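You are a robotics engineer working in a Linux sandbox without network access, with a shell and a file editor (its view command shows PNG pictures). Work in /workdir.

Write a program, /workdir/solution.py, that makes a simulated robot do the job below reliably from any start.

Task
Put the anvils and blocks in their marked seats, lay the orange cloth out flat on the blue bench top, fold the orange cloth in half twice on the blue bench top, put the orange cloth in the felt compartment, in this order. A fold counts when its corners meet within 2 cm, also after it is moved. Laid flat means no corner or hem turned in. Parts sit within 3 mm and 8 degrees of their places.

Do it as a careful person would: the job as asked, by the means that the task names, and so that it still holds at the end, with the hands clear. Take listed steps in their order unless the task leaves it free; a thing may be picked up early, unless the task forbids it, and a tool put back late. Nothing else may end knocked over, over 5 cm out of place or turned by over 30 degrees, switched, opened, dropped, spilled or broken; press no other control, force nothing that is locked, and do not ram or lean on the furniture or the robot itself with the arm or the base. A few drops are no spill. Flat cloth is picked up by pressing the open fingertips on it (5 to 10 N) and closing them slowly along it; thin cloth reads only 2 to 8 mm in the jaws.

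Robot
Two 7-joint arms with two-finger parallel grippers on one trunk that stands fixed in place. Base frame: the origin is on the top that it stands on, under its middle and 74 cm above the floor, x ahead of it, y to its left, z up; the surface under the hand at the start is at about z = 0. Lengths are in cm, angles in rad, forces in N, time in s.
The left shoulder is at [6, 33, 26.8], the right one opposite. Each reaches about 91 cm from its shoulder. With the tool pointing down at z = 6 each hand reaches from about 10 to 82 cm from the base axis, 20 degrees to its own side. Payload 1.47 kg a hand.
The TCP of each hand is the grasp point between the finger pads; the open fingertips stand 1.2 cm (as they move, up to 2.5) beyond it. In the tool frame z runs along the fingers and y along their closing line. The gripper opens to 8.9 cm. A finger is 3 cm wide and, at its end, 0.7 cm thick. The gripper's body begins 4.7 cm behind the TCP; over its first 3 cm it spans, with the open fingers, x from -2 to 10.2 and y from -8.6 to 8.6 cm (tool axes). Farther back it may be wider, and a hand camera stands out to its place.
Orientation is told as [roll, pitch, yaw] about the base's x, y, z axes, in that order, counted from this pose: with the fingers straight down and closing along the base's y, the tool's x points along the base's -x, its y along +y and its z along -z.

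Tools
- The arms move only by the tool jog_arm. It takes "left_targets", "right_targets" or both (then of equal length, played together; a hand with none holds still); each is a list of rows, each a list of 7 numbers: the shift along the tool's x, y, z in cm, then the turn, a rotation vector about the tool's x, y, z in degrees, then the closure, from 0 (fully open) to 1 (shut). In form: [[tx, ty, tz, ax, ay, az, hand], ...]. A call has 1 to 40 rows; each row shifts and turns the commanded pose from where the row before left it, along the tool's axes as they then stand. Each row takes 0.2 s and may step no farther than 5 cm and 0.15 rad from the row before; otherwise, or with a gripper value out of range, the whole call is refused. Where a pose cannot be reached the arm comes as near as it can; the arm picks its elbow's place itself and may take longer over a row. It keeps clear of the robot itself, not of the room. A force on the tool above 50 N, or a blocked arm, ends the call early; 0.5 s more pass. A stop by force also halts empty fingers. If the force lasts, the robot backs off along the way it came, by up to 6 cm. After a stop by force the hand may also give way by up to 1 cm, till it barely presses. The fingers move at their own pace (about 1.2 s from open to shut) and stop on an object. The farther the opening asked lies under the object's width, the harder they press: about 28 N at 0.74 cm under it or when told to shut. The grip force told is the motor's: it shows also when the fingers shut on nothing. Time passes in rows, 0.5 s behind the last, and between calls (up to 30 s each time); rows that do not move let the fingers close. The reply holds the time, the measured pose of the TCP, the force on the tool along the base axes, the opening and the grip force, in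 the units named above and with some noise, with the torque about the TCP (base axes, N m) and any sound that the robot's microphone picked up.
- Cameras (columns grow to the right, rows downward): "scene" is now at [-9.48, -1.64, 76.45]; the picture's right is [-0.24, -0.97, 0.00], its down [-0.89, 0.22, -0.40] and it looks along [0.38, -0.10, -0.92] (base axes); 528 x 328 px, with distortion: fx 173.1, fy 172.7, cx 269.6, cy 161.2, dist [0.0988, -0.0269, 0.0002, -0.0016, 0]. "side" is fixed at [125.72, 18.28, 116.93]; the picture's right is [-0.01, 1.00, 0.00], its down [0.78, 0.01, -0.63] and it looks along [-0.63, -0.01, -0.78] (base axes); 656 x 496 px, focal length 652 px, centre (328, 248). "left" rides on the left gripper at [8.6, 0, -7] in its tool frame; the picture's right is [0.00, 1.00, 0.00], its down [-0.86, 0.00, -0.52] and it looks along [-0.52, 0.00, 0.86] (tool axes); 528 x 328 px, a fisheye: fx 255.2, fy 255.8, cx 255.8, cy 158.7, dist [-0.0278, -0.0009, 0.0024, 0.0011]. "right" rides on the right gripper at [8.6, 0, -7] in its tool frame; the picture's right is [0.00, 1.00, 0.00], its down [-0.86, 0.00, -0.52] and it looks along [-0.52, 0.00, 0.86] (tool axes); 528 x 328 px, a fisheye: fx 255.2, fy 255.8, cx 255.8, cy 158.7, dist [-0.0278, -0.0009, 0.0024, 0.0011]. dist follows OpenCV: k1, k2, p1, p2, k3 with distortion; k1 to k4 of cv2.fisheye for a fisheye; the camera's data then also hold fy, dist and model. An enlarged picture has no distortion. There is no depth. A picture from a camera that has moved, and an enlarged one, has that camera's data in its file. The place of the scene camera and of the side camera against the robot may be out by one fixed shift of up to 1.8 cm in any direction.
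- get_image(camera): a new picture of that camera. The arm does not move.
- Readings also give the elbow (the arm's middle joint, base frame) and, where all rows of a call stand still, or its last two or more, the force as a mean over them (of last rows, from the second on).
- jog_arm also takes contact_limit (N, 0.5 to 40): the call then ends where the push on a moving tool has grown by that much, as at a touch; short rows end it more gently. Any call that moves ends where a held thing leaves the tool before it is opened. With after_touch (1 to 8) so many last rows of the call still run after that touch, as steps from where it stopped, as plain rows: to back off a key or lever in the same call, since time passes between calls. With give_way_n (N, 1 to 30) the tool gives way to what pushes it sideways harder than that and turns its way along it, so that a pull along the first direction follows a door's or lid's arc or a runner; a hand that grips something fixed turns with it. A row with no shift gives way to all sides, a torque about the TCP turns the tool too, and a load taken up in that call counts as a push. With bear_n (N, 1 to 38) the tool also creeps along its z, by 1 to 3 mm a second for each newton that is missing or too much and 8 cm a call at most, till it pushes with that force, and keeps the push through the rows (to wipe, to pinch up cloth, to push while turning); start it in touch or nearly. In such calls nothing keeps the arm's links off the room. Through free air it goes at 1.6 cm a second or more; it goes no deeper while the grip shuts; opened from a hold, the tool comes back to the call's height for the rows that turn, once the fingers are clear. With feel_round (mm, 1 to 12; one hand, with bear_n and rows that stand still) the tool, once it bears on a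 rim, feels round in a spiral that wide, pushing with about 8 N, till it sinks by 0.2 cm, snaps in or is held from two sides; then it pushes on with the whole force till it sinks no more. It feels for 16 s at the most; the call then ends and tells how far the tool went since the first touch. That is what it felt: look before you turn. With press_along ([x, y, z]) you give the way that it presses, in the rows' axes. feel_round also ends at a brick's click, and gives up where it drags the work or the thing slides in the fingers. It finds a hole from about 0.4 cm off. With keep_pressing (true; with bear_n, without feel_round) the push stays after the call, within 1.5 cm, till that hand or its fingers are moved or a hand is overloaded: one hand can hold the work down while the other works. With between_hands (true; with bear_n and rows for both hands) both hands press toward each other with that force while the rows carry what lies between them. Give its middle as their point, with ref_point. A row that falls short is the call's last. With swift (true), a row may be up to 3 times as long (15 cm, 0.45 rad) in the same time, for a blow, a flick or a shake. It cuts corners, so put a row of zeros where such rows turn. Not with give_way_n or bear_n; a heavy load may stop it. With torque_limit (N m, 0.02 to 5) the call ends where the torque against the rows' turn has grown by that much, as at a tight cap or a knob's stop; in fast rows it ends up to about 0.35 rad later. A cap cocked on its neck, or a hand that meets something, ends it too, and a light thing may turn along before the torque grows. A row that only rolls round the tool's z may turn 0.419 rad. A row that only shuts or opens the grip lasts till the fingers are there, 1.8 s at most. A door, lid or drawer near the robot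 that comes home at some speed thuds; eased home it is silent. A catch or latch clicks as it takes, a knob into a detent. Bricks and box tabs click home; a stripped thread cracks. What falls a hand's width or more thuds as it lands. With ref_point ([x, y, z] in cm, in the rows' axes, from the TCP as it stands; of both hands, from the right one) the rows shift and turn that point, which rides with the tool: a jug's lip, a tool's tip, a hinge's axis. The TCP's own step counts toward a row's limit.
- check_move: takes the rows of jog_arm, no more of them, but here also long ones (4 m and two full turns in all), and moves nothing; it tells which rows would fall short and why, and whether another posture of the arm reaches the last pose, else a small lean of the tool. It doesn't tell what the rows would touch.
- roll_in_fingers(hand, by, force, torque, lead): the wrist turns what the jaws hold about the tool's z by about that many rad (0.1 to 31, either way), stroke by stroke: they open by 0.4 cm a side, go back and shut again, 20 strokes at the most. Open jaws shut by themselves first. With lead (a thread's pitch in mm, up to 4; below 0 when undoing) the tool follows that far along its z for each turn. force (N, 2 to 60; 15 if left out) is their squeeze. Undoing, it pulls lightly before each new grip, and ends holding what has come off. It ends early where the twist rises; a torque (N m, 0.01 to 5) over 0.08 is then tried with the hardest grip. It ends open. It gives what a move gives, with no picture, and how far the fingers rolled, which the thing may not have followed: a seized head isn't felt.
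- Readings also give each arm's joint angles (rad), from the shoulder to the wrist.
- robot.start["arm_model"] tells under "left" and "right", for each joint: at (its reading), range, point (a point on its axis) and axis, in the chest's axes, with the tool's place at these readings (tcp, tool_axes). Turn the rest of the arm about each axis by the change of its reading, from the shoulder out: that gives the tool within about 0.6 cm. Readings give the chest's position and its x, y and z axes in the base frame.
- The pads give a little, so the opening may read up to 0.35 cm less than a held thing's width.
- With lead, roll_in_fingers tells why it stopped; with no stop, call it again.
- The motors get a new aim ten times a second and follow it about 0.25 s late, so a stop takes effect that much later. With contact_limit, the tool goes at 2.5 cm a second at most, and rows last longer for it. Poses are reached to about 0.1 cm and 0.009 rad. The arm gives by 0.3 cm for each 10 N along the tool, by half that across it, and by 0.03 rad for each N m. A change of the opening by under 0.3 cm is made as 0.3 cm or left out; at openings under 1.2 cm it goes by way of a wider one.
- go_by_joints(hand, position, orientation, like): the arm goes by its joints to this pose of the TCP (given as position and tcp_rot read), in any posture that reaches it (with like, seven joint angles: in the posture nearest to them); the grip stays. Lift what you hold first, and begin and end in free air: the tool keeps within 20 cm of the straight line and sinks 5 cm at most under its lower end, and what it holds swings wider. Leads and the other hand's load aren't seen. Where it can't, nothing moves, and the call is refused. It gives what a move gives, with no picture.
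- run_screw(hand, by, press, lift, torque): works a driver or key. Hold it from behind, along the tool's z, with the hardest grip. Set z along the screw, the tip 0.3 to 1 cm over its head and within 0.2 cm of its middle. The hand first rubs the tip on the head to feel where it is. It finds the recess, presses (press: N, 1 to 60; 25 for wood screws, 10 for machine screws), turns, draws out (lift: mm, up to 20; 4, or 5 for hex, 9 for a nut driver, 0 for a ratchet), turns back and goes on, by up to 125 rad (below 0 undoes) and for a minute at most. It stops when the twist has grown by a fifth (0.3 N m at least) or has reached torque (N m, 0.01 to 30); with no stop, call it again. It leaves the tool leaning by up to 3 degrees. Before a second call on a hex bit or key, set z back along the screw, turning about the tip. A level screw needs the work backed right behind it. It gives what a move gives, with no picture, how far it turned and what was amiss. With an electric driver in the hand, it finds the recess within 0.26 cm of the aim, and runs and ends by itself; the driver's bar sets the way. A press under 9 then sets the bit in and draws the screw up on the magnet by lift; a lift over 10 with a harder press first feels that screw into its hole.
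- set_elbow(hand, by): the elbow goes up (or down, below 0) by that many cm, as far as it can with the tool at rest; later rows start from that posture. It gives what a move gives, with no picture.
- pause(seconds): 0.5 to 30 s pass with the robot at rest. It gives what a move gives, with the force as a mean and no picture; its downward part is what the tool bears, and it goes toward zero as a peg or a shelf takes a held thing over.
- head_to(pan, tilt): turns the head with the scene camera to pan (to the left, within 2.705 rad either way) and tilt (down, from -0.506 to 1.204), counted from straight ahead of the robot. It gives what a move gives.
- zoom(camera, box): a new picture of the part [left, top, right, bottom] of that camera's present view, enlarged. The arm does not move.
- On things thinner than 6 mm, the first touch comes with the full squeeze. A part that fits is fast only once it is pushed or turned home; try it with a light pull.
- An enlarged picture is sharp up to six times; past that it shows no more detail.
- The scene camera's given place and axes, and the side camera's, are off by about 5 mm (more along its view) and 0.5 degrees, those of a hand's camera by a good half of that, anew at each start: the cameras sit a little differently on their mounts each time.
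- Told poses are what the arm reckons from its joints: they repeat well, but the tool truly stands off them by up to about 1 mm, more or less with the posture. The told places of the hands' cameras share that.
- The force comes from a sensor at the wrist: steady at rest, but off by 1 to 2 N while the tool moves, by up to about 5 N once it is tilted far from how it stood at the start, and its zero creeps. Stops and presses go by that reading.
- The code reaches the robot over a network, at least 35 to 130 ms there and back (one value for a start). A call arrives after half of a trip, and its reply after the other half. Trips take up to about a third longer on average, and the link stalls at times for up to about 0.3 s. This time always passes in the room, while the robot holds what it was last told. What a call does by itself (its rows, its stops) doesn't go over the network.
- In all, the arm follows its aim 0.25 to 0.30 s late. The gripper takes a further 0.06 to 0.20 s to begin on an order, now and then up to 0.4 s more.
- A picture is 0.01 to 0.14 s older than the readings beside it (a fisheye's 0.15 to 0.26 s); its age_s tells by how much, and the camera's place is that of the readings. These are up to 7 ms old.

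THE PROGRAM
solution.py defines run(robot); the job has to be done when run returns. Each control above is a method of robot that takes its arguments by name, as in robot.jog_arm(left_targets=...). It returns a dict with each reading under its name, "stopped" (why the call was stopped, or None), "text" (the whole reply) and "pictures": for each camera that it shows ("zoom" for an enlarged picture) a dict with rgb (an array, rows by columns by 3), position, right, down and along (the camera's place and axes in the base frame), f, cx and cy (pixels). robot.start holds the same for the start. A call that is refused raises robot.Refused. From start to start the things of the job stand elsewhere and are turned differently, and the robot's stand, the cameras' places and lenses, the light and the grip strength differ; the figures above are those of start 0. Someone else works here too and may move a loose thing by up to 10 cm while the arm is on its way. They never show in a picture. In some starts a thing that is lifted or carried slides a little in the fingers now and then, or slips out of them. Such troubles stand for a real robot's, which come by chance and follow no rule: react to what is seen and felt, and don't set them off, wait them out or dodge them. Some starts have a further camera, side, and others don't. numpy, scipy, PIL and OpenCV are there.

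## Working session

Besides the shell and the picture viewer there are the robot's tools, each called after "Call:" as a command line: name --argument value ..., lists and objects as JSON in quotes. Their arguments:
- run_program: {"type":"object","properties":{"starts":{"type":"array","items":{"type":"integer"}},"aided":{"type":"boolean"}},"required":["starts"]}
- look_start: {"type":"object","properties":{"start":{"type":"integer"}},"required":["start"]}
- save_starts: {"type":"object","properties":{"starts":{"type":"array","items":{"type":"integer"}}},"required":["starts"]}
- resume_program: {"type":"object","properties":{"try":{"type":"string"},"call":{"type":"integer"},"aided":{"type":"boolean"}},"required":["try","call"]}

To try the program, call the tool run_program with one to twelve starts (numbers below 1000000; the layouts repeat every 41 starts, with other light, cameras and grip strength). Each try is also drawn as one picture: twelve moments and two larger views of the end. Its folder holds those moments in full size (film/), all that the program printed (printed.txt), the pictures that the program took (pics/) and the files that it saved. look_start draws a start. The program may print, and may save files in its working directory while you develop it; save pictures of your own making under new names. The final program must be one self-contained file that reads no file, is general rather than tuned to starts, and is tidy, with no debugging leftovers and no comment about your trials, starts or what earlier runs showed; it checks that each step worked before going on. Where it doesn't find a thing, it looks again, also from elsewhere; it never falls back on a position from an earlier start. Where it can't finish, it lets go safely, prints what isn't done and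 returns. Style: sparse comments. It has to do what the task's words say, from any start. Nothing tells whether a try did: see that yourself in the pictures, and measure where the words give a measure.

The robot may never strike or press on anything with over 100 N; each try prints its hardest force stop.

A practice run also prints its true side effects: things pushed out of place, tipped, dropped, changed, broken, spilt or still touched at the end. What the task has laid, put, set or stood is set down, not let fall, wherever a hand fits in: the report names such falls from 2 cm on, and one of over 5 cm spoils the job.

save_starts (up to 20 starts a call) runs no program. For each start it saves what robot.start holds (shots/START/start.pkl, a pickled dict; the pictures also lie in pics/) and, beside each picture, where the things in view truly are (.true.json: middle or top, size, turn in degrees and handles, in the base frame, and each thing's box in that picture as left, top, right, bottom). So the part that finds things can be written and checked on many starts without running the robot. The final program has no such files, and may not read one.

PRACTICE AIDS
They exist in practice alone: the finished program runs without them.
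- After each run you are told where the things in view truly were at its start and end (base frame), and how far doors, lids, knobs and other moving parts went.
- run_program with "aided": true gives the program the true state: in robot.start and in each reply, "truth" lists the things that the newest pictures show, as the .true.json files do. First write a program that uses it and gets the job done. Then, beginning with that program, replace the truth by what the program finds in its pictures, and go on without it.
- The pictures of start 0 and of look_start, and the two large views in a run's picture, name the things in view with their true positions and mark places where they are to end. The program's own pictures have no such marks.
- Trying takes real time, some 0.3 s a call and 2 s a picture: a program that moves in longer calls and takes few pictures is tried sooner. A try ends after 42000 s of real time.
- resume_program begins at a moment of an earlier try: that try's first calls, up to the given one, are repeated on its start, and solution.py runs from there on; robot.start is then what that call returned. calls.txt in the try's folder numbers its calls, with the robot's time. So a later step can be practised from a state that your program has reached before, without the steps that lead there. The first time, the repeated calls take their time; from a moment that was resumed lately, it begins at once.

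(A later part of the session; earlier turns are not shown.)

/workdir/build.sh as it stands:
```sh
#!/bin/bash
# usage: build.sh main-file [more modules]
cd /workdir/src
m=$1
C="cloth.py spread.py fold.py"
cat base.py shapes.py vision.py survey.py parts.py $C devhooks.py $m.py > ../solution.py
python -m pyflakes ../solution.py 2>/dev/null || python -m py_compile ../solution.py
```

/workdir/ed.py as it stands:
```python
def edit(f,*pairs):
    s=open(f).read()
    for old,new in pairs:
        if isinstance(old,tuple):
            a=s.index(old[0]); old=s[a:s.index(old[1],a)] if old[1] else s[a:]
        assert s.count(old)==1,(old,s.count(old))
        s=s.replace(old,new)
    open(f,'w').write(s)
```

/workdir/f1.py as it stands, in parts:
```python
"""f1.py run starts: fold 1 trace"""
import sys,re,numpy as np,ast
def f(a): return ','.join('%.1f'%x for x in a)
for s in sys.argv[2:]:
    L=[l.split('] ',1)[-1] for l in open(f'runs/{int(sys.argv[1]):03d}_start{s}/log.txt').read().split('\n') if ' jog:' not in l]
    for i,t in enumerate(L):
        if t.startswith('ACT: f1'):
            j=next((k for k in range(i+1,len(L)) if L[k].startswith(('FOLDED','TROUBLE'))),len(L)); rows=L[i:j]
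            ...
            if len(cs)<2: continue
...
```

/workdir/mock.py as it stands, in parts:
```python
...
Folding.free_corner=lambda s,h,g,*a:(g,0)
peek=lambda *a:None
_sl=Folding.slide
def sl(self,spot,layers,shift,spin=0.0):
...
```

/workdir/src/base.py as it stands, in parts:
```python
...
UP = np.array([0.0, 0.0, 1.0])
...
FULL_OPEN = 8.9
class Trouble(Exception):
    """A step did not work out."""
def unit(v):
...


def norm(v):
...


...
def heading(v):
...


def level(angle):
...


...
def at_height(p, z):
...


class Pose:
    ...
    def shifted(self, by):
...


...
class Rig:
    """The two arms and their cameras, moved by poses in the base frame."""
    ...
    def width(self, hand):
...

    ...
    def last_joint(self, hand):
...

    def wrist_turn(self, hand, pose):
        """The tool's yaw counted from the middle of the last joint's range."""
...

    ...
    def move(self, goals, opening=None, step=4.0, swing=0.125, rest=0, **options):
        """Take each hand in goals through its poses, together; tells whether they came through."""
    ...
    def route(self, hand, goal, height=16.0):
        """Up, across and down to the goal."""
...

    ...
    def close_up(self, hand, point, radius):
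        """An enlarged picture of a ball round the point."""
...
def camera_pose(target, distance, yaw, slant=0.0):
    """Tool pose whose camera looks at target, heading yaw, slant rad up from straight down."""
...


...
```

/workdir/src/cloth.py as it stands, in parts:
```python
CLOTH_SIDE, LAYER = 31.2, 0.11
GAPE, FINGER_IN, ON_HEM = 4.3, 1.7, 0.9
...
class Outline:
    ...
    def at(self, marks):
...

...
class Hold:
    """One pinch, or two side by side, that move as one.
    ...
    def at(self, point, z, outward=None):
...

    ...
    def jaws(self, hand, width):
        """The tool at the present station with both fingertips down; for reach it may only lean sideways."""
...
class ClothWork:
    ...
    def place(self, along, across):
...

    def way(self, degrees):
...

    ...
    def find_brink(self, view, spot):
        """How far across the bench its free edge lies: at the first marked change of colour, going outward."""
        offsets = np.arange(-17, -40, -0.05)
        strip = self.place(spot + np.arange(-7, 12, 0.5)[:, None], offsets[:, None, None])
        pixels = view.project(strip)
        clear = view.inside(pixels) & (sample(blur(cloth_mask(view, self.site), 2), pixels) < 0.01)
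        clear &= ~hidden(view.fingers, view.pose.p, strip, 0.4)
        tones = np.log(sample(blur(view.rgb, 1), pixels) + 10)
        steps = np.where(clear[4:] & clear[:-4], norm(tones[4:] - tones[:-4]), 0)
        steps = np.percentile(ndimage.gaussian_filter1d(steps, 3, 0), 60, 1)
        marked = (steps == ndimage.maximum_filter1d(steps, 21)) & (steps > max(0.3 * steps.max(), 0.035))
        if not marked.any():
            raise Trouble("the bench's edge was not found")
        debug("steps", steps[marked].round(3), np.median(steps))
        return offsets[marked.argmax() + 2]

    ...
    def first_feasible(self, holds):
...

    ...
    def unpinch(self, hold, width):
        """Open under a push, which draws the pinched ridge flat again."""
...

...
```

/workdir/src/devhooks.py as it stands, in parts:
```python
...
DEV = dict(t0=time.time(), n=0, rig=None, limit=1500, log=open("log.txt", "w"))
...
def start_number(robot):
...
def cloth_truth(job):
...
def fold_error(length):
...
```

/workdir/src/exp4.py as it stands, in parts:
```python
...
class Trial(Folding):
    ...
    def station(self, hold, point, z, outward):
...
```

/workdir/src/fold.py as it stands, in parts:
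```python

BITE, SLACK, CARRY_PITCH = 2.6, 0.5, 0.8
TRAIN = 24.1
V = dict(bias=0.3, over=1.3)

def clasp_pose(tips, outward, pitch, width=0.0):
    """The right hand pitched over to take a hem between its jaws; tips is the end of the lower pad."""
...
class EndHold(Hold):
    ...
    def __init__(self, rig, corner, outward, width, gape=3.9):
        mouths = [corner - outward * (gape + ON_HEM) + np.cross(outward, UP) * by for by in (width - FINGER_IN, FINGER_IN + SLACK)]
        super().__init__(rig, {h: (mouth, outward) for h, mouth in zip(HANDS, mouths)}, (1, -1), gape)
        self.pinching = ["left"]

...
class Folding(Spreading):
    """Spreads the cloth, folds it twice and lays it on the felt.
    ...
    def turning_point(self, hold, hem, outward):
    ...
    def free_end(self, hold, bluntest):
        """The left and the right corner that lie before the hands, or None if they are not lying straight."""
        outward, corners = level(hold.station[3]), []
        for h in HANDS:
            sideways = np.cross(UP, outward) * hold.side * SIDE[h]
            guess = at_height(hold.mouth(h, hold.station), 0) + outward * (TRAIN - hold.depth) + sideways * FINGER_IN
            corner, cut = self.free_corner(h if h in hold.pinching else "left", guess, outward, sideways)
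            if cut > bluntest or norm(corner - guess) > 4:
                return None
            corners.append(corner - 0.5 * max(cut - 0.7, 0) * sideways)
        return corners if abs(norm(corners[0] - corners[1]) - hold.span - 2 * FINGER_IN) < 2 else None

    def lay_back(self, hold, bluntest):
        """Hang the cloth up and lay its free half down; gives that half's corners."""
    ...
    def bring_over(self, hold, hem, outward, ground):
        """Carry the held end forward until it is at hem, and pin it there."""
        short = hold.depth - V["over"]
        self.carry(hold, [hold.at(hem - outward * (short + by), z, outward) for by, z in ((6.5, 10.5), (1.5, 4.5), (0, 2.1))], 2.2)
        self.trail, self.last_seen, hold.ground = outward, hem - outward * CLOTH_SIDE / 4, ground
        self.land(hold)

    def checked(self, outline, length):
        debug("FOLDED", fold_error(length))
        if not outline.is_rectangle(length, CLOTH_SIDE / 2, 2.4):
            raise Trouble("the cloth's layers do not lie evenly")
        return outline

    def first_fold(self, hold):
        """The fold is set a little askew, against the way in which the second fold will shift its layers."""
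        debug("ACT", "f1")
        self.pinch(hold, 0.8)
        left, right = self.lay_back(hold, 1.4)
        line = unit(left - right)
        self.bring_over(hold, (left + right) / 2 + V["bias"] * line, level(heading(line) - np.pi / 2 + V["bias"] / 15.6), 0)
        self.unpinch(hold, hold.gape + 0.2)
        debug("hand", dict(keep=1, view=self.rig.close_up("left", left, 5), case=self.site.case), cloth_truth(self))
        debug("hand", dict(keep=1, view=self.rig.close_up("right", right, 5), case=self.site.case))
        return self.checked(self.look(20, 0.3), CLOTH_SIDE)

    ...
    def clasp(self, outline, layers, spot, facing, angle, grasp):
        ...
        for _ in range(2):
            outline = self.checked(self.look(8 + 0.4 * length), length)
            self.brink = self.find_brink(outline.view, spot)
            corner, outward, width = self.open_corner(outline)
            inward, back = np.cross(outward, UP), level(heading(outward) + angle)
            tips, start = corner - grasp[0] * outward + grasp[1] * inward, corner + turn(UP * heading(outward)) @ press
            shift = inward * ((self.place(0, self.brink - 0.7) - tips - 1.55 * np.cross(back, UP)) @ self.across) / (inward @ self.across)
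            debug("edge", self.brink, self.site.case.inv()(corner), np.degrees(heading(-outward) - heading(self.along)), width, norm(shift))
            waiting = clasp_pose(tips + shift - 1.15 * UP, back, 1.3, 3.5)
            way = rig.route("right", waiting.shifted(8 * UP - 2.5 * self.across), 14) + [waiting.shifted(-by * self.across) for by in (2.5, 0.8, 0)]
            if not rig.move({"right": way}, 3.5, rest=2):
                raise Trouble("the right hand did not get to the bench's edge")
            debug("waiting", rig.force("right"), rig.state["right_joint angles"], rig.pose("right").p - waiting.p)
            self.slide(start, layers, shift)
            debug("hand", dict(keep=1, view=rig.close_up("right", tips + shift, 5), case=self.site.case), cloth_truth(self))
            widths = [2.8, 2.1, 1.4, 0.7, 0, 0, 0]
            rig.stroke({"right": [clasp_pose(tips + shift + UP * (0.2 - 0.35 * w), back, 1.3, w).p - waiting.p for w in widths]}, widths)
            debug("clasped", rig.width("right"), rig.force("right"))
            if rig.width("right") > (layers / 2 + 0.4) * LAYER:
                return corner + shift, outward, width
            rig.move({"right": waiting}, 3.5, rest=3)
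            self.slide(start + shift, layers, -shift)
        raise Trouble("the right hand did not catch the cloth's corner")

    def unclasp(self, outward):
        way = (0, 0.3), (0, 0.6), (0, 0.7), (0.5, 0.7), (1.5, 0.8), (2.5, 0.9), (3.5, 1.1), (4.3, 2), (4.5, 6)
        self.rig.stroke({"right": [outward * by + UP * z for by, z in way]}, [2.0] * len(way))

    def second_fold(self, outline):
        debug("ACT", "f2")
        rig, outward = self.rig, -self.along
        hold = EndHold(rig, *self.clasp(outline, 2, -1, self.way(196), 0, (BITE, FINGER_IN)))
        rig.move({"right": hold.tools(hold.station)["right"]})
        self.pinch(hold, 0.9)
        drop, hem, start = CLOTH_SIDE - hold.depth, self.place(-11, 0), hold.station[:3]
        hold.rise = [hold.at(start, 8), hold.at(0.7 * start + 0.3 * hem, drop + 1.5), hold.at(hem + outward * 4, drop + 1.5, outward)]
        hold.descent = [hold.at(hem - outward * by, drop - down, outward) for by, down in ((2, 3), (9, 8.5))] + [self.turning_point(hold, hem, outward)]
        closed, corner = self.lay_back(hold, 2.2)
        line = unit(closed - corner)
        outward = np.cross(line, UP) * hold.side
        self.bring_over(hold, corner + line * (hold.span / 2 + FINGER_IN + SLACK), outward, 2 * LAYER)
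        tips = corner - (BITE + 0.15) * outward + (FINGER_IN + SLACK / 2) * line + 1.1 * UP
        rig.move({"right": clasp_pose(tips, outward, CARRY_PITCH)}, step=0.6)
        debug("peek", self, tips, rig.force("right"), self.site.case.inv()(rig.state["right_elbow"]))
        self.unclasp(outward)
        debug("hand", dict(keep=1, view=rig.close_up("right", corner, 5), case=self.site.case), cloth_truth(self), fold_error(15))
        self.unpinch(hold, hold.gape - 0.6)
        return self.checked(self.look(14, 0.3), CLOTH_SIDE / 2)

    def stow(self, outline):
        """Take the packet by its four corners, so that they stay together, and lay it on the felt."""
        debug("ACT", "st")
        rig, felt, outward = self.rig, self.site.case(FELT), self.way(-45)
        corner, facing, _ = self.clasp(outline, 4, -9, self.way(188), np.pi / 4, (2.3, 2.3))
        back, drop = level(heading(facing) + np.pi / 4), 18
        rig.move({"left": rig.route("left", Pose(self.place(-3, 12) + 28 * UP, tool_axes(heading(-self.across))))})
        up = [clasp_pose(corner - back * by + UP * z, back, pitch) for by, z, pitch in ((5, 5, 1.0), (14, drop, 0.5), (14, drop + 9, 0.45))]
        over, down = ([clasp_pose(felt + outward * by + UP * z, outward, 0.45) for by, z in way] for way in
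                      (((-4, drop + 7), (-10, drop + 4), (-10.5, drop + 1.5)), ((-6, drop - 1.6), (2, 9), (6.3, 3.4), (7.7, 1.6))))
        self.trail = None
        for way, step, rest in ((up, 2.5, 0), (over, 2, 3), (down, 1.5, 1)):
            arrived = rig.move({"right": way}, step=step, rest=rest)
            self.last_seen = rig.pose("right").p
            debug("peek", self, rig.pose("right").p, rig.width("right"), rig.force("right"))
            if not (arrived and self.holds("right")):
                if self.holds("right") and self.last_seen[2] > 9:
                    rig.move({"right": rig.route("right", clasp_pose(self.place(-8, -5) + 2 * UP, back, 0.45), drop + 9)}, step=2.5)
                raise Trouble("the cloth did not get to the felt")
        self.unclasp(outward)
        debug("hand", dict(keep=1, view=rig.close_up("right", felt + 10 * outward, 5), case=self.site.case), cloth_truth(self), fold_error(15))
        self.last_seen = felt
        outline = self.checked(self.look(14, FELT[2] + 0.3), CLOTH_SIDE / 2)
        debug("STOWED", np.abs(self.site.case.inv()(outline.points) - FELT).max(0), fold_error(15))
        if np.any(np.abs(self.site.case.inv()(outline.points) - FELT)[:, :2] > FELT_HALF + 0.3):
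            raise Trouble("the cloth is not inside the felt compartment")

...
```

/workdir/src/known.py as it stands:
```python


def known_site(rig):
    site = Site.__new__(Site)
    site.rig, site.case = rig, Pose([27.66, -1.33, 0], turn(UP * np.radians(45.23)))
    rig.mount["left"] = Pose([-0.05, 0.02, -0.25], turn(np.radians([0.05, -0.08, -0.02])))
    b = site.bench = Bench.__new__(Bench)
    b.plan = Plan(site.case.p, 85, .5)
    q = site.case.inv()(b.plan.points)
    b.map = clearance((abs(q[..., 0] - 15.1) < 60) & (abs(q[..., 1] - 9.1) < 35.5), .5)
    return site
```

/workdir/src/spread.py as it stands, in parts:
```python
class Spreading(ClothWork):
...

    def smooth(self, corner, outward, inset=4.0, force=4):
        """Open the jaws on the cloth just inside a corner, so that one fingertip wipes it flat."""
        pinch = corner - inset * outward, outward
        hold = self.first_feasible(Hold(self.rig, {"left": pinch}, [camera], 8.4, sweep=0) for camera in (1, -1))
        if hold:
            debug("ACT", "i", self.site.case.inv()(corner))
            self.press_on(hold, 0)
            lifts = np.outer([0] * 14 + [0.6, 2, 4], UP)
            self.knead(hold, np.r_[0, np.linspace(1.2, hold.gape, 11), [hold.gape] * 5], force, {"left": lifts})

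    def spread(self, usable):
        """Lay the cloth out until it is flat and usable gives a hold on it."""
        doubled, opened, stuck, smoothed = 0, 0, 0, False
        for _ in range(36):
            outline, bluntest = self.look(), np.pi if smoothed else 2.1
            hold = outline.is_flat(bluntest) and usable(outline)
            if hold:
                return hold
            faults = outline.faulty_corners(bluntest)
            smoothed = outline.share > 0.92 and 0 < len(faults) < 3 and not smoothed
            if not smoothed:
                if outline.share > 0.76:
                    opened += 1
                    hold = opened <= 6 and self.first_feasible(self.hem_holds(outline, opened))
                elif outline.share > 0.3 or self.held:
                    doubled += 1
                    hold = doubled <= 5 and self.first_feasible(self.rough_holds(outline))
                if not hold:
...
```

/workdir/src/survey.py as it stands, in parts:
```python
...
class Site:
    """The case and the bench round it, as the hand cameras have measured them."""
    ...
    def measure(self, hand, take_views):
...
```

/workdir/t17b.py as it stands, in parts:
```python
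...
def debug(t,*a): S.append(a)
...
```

View /workdir/pics/m.png

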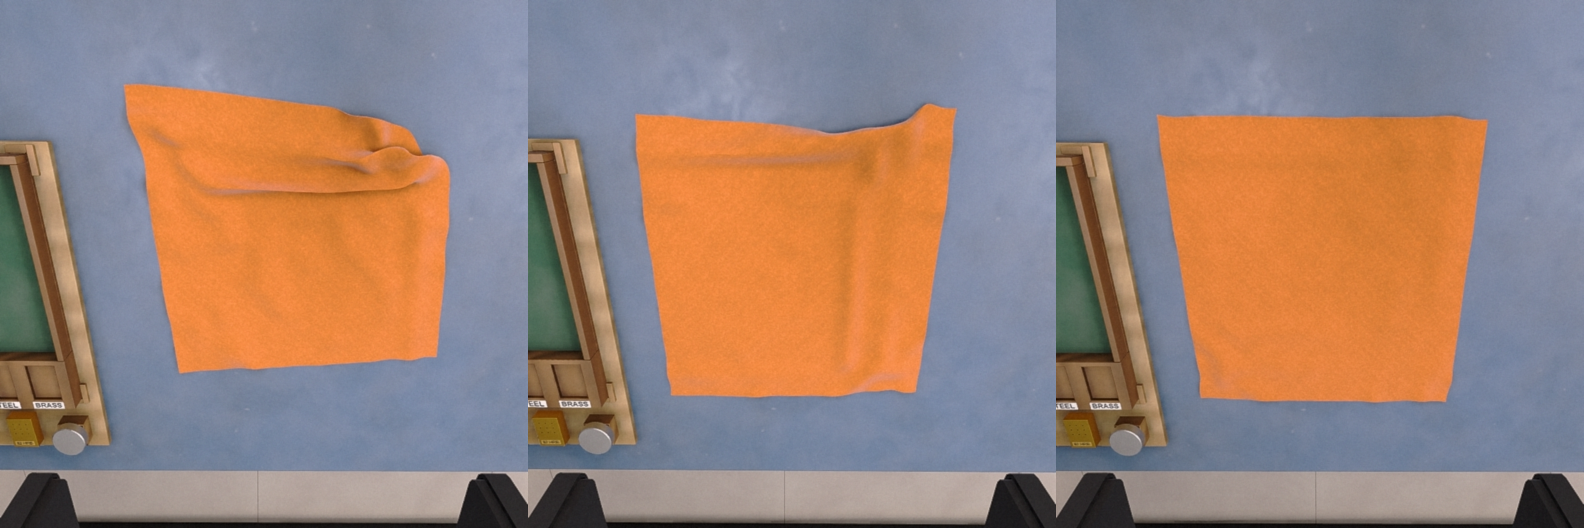

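```bash
cd /workdir; python - <<'E'
from ed import edit
edit('src/cloth.py',("(steps > max(0.3 * steps.max(), 0.035))","(steps > np.clip(0.3 * steps.max(), 0.035, 0.055))"))
E
python t17.py | awk '{print $1,$2,$4,$5,$7}' | tr '\n' ';'; echo; python f1.py 31 14 16 17 20 21 22 23 24 26 27 | cut -c1-230
```

```text
25 10 -26.95 -26.85 0.11;25 11 -26.70 -26.65 0.08;25 12 -26.85 -26.75 0.11;25 13 -26.95 -26.90 0.10;25 22 -26.80 -26.70 0.10;25 3 -26.75 -26.55 0.09;25 4 -26.70 -26.55 0.11;25 5 -26.60 -26.35 0.12;25 6 -26.60 -26.50 0.08;25 7 -26.80 -26.60 0.10;25 8 -27.05 -26.90 0.10;25 9 -26.90 -26.75 0.12;31 14 -26.85 -26.75 0.12;31 16 -26.50 -26.30 0.12;31 17 -26.60 -26.35 0.10;31 18 -26.80 -26.60 0.12;31 19 -26.80 -26.65 0.10;31 20 -26.90 -26.75 0.10;31 21 -26.75 -26.60 0.12;31 22 -26.80 -26.65 0.08;31 23 -27.10 -27.00 0.11;31 24 -26.90 -26.80 0.12;31 26 -26.50 -26.40 0.11;31 27 -27.15 -27.00 0.09;
14 ['[0.2, 0.2] [0.01'] seen #20[16.81 -4.62] -0.37 0.08 0.10  #19[47.89 -5.91] 0.91 -0.34 0.39 
    #20 bottom 16.6,-5.5,0.1 47.8,-6.0,0.1 top 17.8,13.5,10.0 48.4,13.1,10.4
    #21 bottom 16.6,-5.4,0.1 47.8,-6.2,0.1 top 17.9,-1.4,0.2 48.3,-2.8,0.7
    #24 bottom 16.4,-6.0,0.1 47.9,-6.8,0.1 top 17.6,-5.1,0.3 48.3,-6.2,0.2
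16 ['[0.25, 0.21] [0.'] seen #21[17.99 -6.23] 0.90 -1.02 0.41  #20[49.04 -6.4] 1.07 0.74 0.08 
    #21 bottom 18.3,-6.4,0.1 49.4,-6.4,0.1 top 17.8,12.5,11.0 48.8,12.6,10.5
    #22 bottom 18.3,-6.0,0.1 49.5,-7.0,0.1 top 18.9,-3.4,1.0 49.9,-3.1,0.6
    #25 bottom 17.5,-5.3,0.1 49.2,-7.6,0.1 top 19.1,-6.7,0.4 49.9,-6.7,0.1
20 ['[0.25, 0.22] [0.'] seen #14[16.59 -5.66] 0.71 0.35 0.41  #13[48.18 -6.47] 1.52 0.16 0.33 
    #14 bottom 16.9,-6.1,0.1 47.9,-6.7,0.1 top 17.2,13.1,11.1 45.8,13.8,13.2
    #15 bottom 16.9,-5.9,0.1 48.0,-6.9,0.1 top 17.1,-2.9,1.0 45.8,-2.4,3.4
    #18 bottom 16.8,-6.2,0.1 47.9,-8.7,0.2 top 17.3,-6.1,0.2 46.0,-4.9,2.1
21 ['[0.2, 0.2] [0.01'] seen #27[16.97 -5.49] 0.64 0.05 0.30  #26[48.02 -6.23] 1.38 0.14 0.42 
    #27 bottom 16.9,-5.7,0.1 47.9,-6.0,0.1 top 16.7,13.0,11.1 47.7,13.1,10.6
    #28 bottom 16.9,-5.6,0.1 48.0,-6.3,0.1 top 17.2,-3.0,1.1 48.2,-2.9,0.7
    #31 bottom 16.9,-6.4,0.1 48.0,-7.0,0.1 top 17.4,-6.4,0.2 48.4,-6.2,0.2
22 ['[0.2, 0.2] [0.01'] seen #17[28.11 -6.65 -0. ] 1.54 -1.12 0.47  #16[58.88 -6.06 -0. ] 0.95 0.79 0.47 
    #17 bottom 28.5,-6.6,0.1 58.8,-6.0,0.1 top 27.2,13.0,10.6 58.1,13.2,10.4
    #18 bottom 28.4,-6.5,0.1 58.9,-6.2,0.1 top 28.1,-3.7,0.7 59.2,-2.7,0.6
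    #21 bottom 28.4,-6.8,0.1 58.8,-8.0,0.1 top 28.4,-7.1,0.2 58.9,-6.5,0.2
22 ['[0.2, 0.2] [0.01'] seen #37[58.73 0.16 -0. ] -5.26 0.61 0.69  #34[58.87 0.02 -0. ] -5.13 0.75 0.73 
    #37 bottom 27.7,3.9,0.1 58.0,6.7,0.1 top 27.5,13.2,10.7 58.1,13.0,10.5
23 ['[0.21, 0.21] [0.'] seen #20[16.7 -5.71] 0.94 0.14 0.79  #19[48.15 -5.92] 1.14 -0.04 0.39 
    #20 bottom 16.9,-5.3,0.1 47.8,-6.2,0.1 top 16.9,13.5,10.3 48.4,13.0,10.9
    #21 bottom 16.8,-5.4,0.1 47.8,-6.0,0.1 top 17.2,-2.9,0.5 48.7,-2.6,0.9
    #24 bottom 16.9,-6.2,0.1 47.8,-6.8,0.1 top 17.4,-6.6,0.1 48.8,-5.9,0.1
24 ['[0.2, 0.2] [0.0,'] seen #20[17.77 -5.56] 0.70 -0.76 0.33  #19[49.07 -5.49] 0.63 0.85 0.26 
    #20 bottom 17.9,-5.7,0.1 49.1,-5.6,0.1 top 17.1,13.0,10.8 48.4,13.0,10.8
    #21 bottom 17.9,-5.5,0.1 49.2,-5.8,0.1 top 18.0,-3.1,0.9 49.4,-2.4,0.9
    #24 bottom 17.8,-5.6,0.1 49.2,-6.5,0.1 top 18.3,-6.2,0.2 49.3,-5.8,0.6
26 ['[0.24, 0.24] [0.'] seen #16[16.93 -5.34] -0.16 0.19 0.28  #15[47.5 -6.34] 0.83 -0.48 0.41 
    #16 bottom 16.5,-5.9,0.1 47.7,-6.2,0.1 top 17.4,12.0,12.4 48.3,12.3,10.5
    #17 bottom 16.4,-5.9,0.1 47.8,-6.7,0.1 top 17.2,-3.0,2.4 48.2,-3.3,0.8
    #20 bottom 16.5,-6.4,0.1 47.9,-7.2,0.1 top 17.3,-5.8,1.0 48.1,-6.5,0.1
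27 ['[0.19, 0.19] [0.'] seen #20[17.04 -6.34] 1.62 0.14 0.27  #19[48.16 -6.03] 1.31 0.30 0.29 
    #20 bottom 17.2,-6.2,0.1 48.1,-6.1,0.1 top 16.7,13.3,10.8 47.6,13.2,10.6
    #21 bottom 17.2,-6.2,0.1 48.1,-6.1,0.1 top 17.4,-3.8,1.0 48.2,-2.5,0.5
    #24 bottom 17.2,-6.8,0.1 48.2,-6.5,0.1 top 17.4,-7.2,0.5 48.1,-5.9,0.2
```

```bash
cd /workdir; python - <<'E'
from ed import edit
edit('src/fold.py',
 ("BITE, SLACK, CARRY_PITCH = 2.6, 0.5, 0.8","BITE, CARRY_PITCH = 2.6, 0.8"),
 ("V = dict(bias=0.3, over=1.3)","V = dict(slant=0)"),
 ("(width - FINGER_IN, FINGER_IN + SLACK)","(width - FINGER_IN, FINGER_IN + 0.1)"),
 ("""            corners.append(corner - 0.5 * max(cut - 0.7, 0) * sideways)
        return corners if abs(norm(corners[0] - corners[1]) - hold.span - 2 * FINGER_IN) < 2 else None
""","""            corners.append(corner)
        hem, axis = corners[0] - corners[1], unit(at_height(np.mean(corners, 0) - hold.station[:3], 0))
        debug("square", norm(hem) - hold.span - 2 * FINGER_IN, hem @ axis)
        return corners if abs(norm(hem) - hold.span - 2 * FINGER_IN) < 2 and abs(hem @ axis) < 1.7 else None
"""),
 ('short = hold.depth - V["over"]','short = hold.depth - 1.05'),
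 ("""        line = unit(left - right)
        self.bring_over(hold, (left + right) / 2 + V["bias"] * line, level(heading(line) - np.pi / 2 + V["bias"] / 15.6), 0)
""","""        line, hem = unit(left - right), (left + right) / 2
        self.bring_over(hold, hem + 0.4 * line * ((hold.station[:3] - hem) @ line), level(heading(line) - np.pi / 2 + 0.02), 0)
"""),
 ("""        debug("hand", dict(keep=1, view=self.rig.close_up("left", left, 5), case=self.site.case), cloth_truth(self))
        debug("hand", dict(keep=1, view=self.rig.close_up("right", right, 5), case=self.site.case))
""","""        self.inspect({"left": (left, self.way(135)), "right": (right, self.way(45))})
"""),
 ("    def checked(self, outline, length):",'''    def inspect(self, corners):
        """Look at corners from in front, along their diagonals, where each layer's edge shows as a line."""
        rig = self.rig
        goals = {h: camera_pose(corner, 18, heading(inward), 0.75) for h, (corner, inward) in corners.items()}
        rig.move({h: rig.route(h, goal, 10) for h, goal in goals.items()}, FULL_OPEN, step=4.8, swing=0.14, rest=2)
        for h, (corner, inward) in corners.items():
            debug("front", dict(keep=1, view=rig.close_up(h, corner + inward, 4.5), case=self.site.case, corner=corner, inward=inward), h, cloth_truth(self))

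    def checked(self, outline, length):'''),
 (("            waiting = clasp_pose(",'            debug("waiting"'),
 """            waiting = clasp_pose(tips + shift - 2.2 * UP, back, 1.3, 4.6)
            beside = waiting.shifted(-2.5 * self.across)
            if not (rig.move({"right": rig.route("right", beside.shifted(9 * UP), 14) + [beside.shifted(4.5 * UP)]}, 4.6, rest=1)
                    and rig.move({"right": [beside, waiting]}, step=0.5, contact_limit=12, rest=2)):
                raise Trouble("the right hand did not get to the bench's edge")
"""),
 ("widths = [2.8, 2.1, 1.4, 0.7, 0, 0, 0]","widths = [3.7, 2.8, 2.1, 1.4, 0.7, 0, 0, 0]"),
 ("(0.2 - 0.35 * w)","(0.2 - 0.52 * w)"),
 ("""            if rig.width("right") > (layers / 2 + 0.4) * LAYER:""","""            if layers / 2 + 0.4 < rig.width("right") / LAYER < 2.3 * layers:"""),
 ('rig.move({"right": waiting}, 3.5, rest=3)','rig.move({"right": waiting}, 4.6, rest=4)'),
 ("(2.5, 0.9), (3.5, 1.1), (4.3, 2), (4.5, 6)","(2.5, 1.1), (3.3, 1.8), (3.8, 3), (3.9, 6)"),
 (("        drop, hem, start = CLOTH_SIDE","        rig.move({\"right\": clasp_pose(tips, outward, CARRY_PITCH)}"),
 """        drop, top, start = CLOTH_SIDE - hold.depth, self.place(-16.5, -V["slant"]), hold.station[:3]
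        hold.rise = [hold.at(start, 8), hold.at(0.8 * start + 0.2 * top, drop + 3), hold.at(top, drop + 3, outward)]
        hold.descent = [hold.at(self.place(by - 16.5, -V["slant"] * (1 - by / 20)), drop - down, outward) for by, down in ((11, 1.5), (20, 7))]
        hold.descent.append(self.turning_point(hold, self.place(-6, 0), outward))
        closed, corner = self.lay_back(hold, 2.2)
        line = unit(closed - corner)
        outward = np.cross(line, UP) * hold.side
        self.bring_over(hold, corner - 0.45 * outward + line * (hold.span / 2 + FINGER_IN - 0.2), outward, 2 * LAYER)
        tips = corner - (BITE + 0.85) * outward + (FINGER_IN - 0.3) * line + 1.1 * UP
"""),
 ("""        debug("hand", dict(keep=1, view=rig.close_up("right", corner, 5), case=self.site.case), cloth_truth(self), fold_error(15))
        self.unpinch(hold, hold.gape - 0.6)
""","""        debug("hand", dict(keep=1, view=rig.close_up("right", corner, 5), case=self.site.case), cloth_truth(self), fold_error(15))
        self.unpinch(hold, hold.gape - 0.6)
        self.inspect({"right": (corner, unit(line - outward))})
"""),
 ("(6.3, 3.4), (7.7, 1.6)","(6.1, 3.4), (7.5, 1.6)"),
 ("""        self.last_seen = felt
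""","""        self.inspect({"right": (felt + 10.5 * outward, -outward)})
        self.last_seen = felt
"""))
edit('src/spread.py',
 (("    def smooth(self","        if hold:\n            debug(\"ACT\", \"i\""),
 '''    def smooth(self, corner, outward, cut):
        """Open the jaws on the cloth just inside a corner, so that one fingertip wipes it flat."""
        rig, pinch = self.rig, (corner - np.clip(2 * cut + 1.3, 4, 6) * outward, outward)
        holds = [Hold(rig, {"left": pinch}, [camera], 8.4, sweep=0) for camera in (1, -1)]
        hold = self.first_feasible(sorted(holds, key=lambda h: abs(rig.wrist_turn("left", h.jaws("left", 0)) - rig.last_joint("left"))))
'''),
 ("[hold.gape] * 5], force, {","[hold.gape] * 5], 4, {"),
 ("0 < len(faults) < 3 and not smoothed","0 < len(faults) < 3 and max(cut for *_, cut in faults) < 3.5 and not smoothed"))
E
grep -n "def gripper_solids" -A28 src/shapes.py; grep -n "def gap" -A6 src/*.py | head -20; grep -n "def gripper_points" -A14 src/*.py
```

```text
147:def gripper_solids(width):
148-    """The fingers, their links and the hand's body, in the tool frame."""
149-    tip, solids = tip_reach(width), []
150-    for side in (1, -1):
151-        solids += [Solid([1.55, 0.36, 1.0], [0, side * (width / 2 + 0.36), tip - 1.0]),
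152-                   Solid([1.55, 0.6, 2.3], [0, side * (width / 2 + 0.6), tip - 3.9]),
153-                   Solid([1.7, 1.7, 2.0], [0, side * (width / 2 + 2.2), tip - 6.3])]
154-    return solids + [Solid([3.8, 5.5, 5.0], [0, 0, -12.5]), Solid([4.5, 4.5, 8.0], [0, 0, -22], True)]
155-
156-
157-def gripper_points(width):
158-    """Points on the skin of the hand and of its camera, in the tool frame."""
159-    grid = np.stack(np.meshgrid(*[np.linspace(-1, 1, 5)] * 3), -1).reshape(-1, 3)
160-    grid = grid[np.abs(grid).max(1) == 1]
161-    camera = [Solid([2.0, 2.5, 2.4], [8.4, 0, -7.8]), Solid([3.0, 2.5, 1.5], [6.0, 0, -11.0])]
162-    return np.vstack([s.pose(grid * s.half) for s in gripper_solids(width) + camera])
163-
164-
165-def gap(solids, points):
166-    """The least distance of the points from the solids and from the bench top."""
167-    low = points[points[:, 2] < max(9, points[:, 2].min() + 0.1)]
168-    return min([low[:, 2].min()] + [s.distance(low).min() for s in solids])
src/shapes.py:165:def gap(solids, points):
src/shapes.py-166-    """The least distance of the points from the solids and from the bench top."""
src/shapes.py-167-    low = points[points[:, 2] < max(9, points[:, 2].min() + 0.1)]
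src/shapes.py-168-    return min([low[:, 2].min()] + [s.distance(low).min() for s in solids])
src/shapes.py:157:def gripper_points(width):
src/shapes.py-158-    """Points on the skin of the hand and of its camera, in the tool frame."""
src/shapes.py-159-    grid = np.stack(np.meshgrid(*[np.linspace(-1, 1, 5)] * 3), -1).reshape(-1, 3)
src/shapes.py-160-    grid = grid[np.abs(grid).max(1) == 1]
src/shapes.py-161-    camera = [Solid([2.0, 2.5, 2.4], [8.4, 0, -7.8]), Solid([3.0, 2.5, 1.5], [6.0, 0, -11.0])]
src/shapes.py-162-    return np.vstack([s.pose(grid * s.half) for s in gripper_solids(width) + camera])
src/shapes.py-163-
src/shapes.py-164-
src/shapes.py-165-def gap(solids, points):
src/shapes.py-166-    """The least distance of the points from the solids and from the bench top."""
src/shapes.py-167-    low = points[points[:, 2] < max(9, points[:, 2].min() + 0.1)]
src/shapes.py-168-    return min([low[:, 2].min()] + [s.distance(low).min() for s in solids])
```

```bash
cd /workdir; cat > src/run_cloth.py <<'E'


def run(robot):
    rig = DEV["rig"] = Rig(robot)
    DEV["limit"] = 4300
    V.update(slant=(0, 2.5)[int(robot.start["pictures"]["scene"]["rgb"].sum()) % 2])
    debug("variant", start_number(robot), V)
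    try:
        site = Site(rig)
        site.measure("right", site.views_of_parts)
        job = Folding(site)
        for _ in range(3):
            job.run()
            debug("ACT", "DONE")
    except (Exception, OutOfTime):
        debug("CRASH", traceback.format_exc()[-700:])
E
python - <<'E'
from ed import edit
edit('mock.py',("peek=lambda *a:None","peek=lambda *a:None\nFolding.find_brink=lambda *a:-26.8; Site.measure=lambda *a:None"))
E
./build.sh run_cloth; N=50 python mock.py 6 | cut -c1-200
```

```text
[55 0] tightened: False 27.80 {'left': (([0., 0., 0.]), 0.2), 'right': (([0., 0., 0.]), 0.2)}
[67 1] look: #7 401.15 [[0.2, 0.2, 0.2, 0.6], [0.0, 0.0, 0.0, 32.1], [1.1, 1.1, 1.2, 1.5]] None
[67 1] ACT: R- 3.47 {'left': np.float64(0.5705438429388381), 'right': np.float64(0.9544279021745496)} [33.02 -7.56 49.58 16.03] 22.33 3.65
[75 1] pinched: [0.2, 0.2] [0.0, 0.0]
[80 1] tightened: False 27.80 {'left': (([0., 0., 0.]), 0.2), 'right': (([0., 0., 0.]), 0.2)}
[94 1] look: #10 808.64 [[27.1, 29.7, 26.8, 28.9], [0.1, 0.2, 0.2, 0.6], [1.7, 1.7, 1.7, 1.9]] None
[95 1] look: #11 862.19 [[30.1, 29.4, 26.6, 29.1], [0.2, 0.2, 0.2, 1.7], [1.6, 1.7, 1.7, 2.2]] None
[95 1] ACT: He 2.12 180.47 27.07
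[104 1] pinched: [0.2, 0.2] [0.0, 0.0]
[109 1] tightened: False 27.80 {'left': (([0., 0., 0.]), 0.2), 'right': (([0., 0., 0.]), 0.2)}
[124 1] look: #14 964.92 [[30.9, 28.7, 31.0, 30.9], [0.2, 0.1, 2.0, 0.1], [1.7, 1.7, 2.4, 1.7]] None
[124 1] ACT: i [ 48.86 -13.04   0.  ]
[135 2] look: #15 963.30 [[30.8, 30.7, 30.8, 30.8], [0.2, 0.2, 0.2, 0.1], [1.7, 1.7, 1.7, 1.7]] None
[135 2] ACT: f1
[145 2] pinched: [0.2, 0.2] [0.0, 0.0]
[154 2] square: 0.00 0.00
[167 2] front: #19 left None
[167 2] front: #20 right None
[173 2] look: #21 462.21 [[14.9, 30.2, 14.9, 30.4], [0.1, 0.1, 0.1, 0.2], [1.7, 1.7, 1.7, 1.7]] None
[173 2] FOLDED: None
[173 2] ACT: f2
[187 2] look: #22 464.82 [[15.1, 30.2, 15.1, 30.3], [0.2, 0.1, 0.2, 0.0], [1.6, 1.7, 1.7, 1.7]] None
[187 2] FOLDED: None
[187 2] edge: -26.80 [ 32.47 -25.6    0.  ] 15.93 15.20 5.94
[198 2] waiting: [ 0.    0.   59.41] [0, 0, 0, 0, 0, 0, np.float64(0.7576328463859667)] [ 0. -0.  0.]
[209 2] clasped: 0.42 [ 0.    0.   56.92]
[218 2] pinched: [0.42] [0.0]
[227 2] square: 0.00 0.00
[244 2] front: #29 right None
[250 2] look: #30 163.14 [[15.1, 12.2, 14.6, 9.3], [0.2, 0.0, 0.2, 0.1], [1.9, 1.5, 1.7, 1.7]] None
[252 3] look: #31 221.06 [[14.6, 14.6, 14.4, 14.7], [0.2, 0.2, 0.1, 0.2], [1.7, 1.7, 1.7, 1.7]] None
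[252 3] FOLDED: None
[252 3] ACT: st
[266 3] look: #32 222.71 [[14.7, 14.9, 14.7, 14.8], [0.0, 0.2, 0.1, 0.1], [1.6, 1.6, 1.7, 1.6]] None
[266 3] FOLDED: None
[266 3] edge: -26.80 [ 24.54 -25.64   0.  ] 7.71 14.92 5.42
[275 3] waiting: [ 0.    0.   59.41] [0, 0, 0, 0, 0, 0, np.float64(-0.05413334609648768)] [0. 0. 0.]
[286 3] clasped: 0.80 [ 0.    0.   57.61]
[311 3] front: #38 right None
[322 3] look: #39 198.52 [[14.0, 13.7, 14.0, 13.9], [0.2, 0.0, 0.2, 0.0], [1.6, 1.7, 1.7, 1.6]] None
[322 3] FOLDED: None
[322 3] STOWED: [7.09 7.88 1.8 ] None
[322 3] ACT: DONE
[324 3] look: #40 222.15 [[14.6, 14.7, 14.6, 14.7], [0.2, 0.1, 0.1, 0.1], [1.7, 1.7, 1.7, 1.7]] None
[324 3] ACT: D 0 [-0.06  3.14  1.8 ]
[339 3] pinched: [0.8] [0.0]
[371 4] look: #43 222.66 [[14.6, 14.6, 14.6, 14.7], [0.2, 0.2, 0.2, 0.1], [1.7, 1.7, 1.7, 1.7]] None
[371 4] ACT: D 0 [-0.04  3.14  1.8 ]
[386 4] pinched: [0.8] [0.0]
[386 4] CRASH: ^^^^^^^^^ |   File "/workdir/solution.py", line 1566, in follow |     arrived = self.rig.move({h: [tools[h] for tools in path] for h in hold.hands}, step=4.9, swing=0.145, **options) | 
```

```bash
cd /workdir; ls runs | tail -3; ./build.sh run_cloth; tail -18 solution.py; grep CRASH /tmp/mock/log.txt | tail -c 200
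```

```text
031_start26
031_start27
032_start19
    reply = rig.note(rig.robot.zoom(camera=camera, box=np.round([*(m - half), *(m + half)]).astype(int).tolist()))
    return View(reply["pictures"]["zoom"])


def run(robot):
    rig = DEV["rig"] = Rig(robot)
    DEV["limit"] = 4300
    V.update(slant=(0, 2.5)[int(robot.start["pictures"]["scene"]["rgb"].sum()) % 2])
    debug("variant", start_number(robot), V)
    try:
        site = Site(rig)
        site.measure("right", site.views_of_parts)
        job = Folding(site)
        for _ in range(3):
            job.run()
            debug("ACT", "DONE")
    except (Exception, OutOfTime):
        debug("CRASH", traceback.format_exc()[-700:])
^^^^^^^^^^^^^^^^^^^^^^^^^^^^^^^^^^^^^^^^^^^^^^^^^^^^^^^^^^^ |   File "/workdir/mock.py", line 25, in jog_arm |     if s.stage>8: raise OutOfTime() |                   ^^^^^^^^^^^^^^^^^ | OutOfTime | 
```

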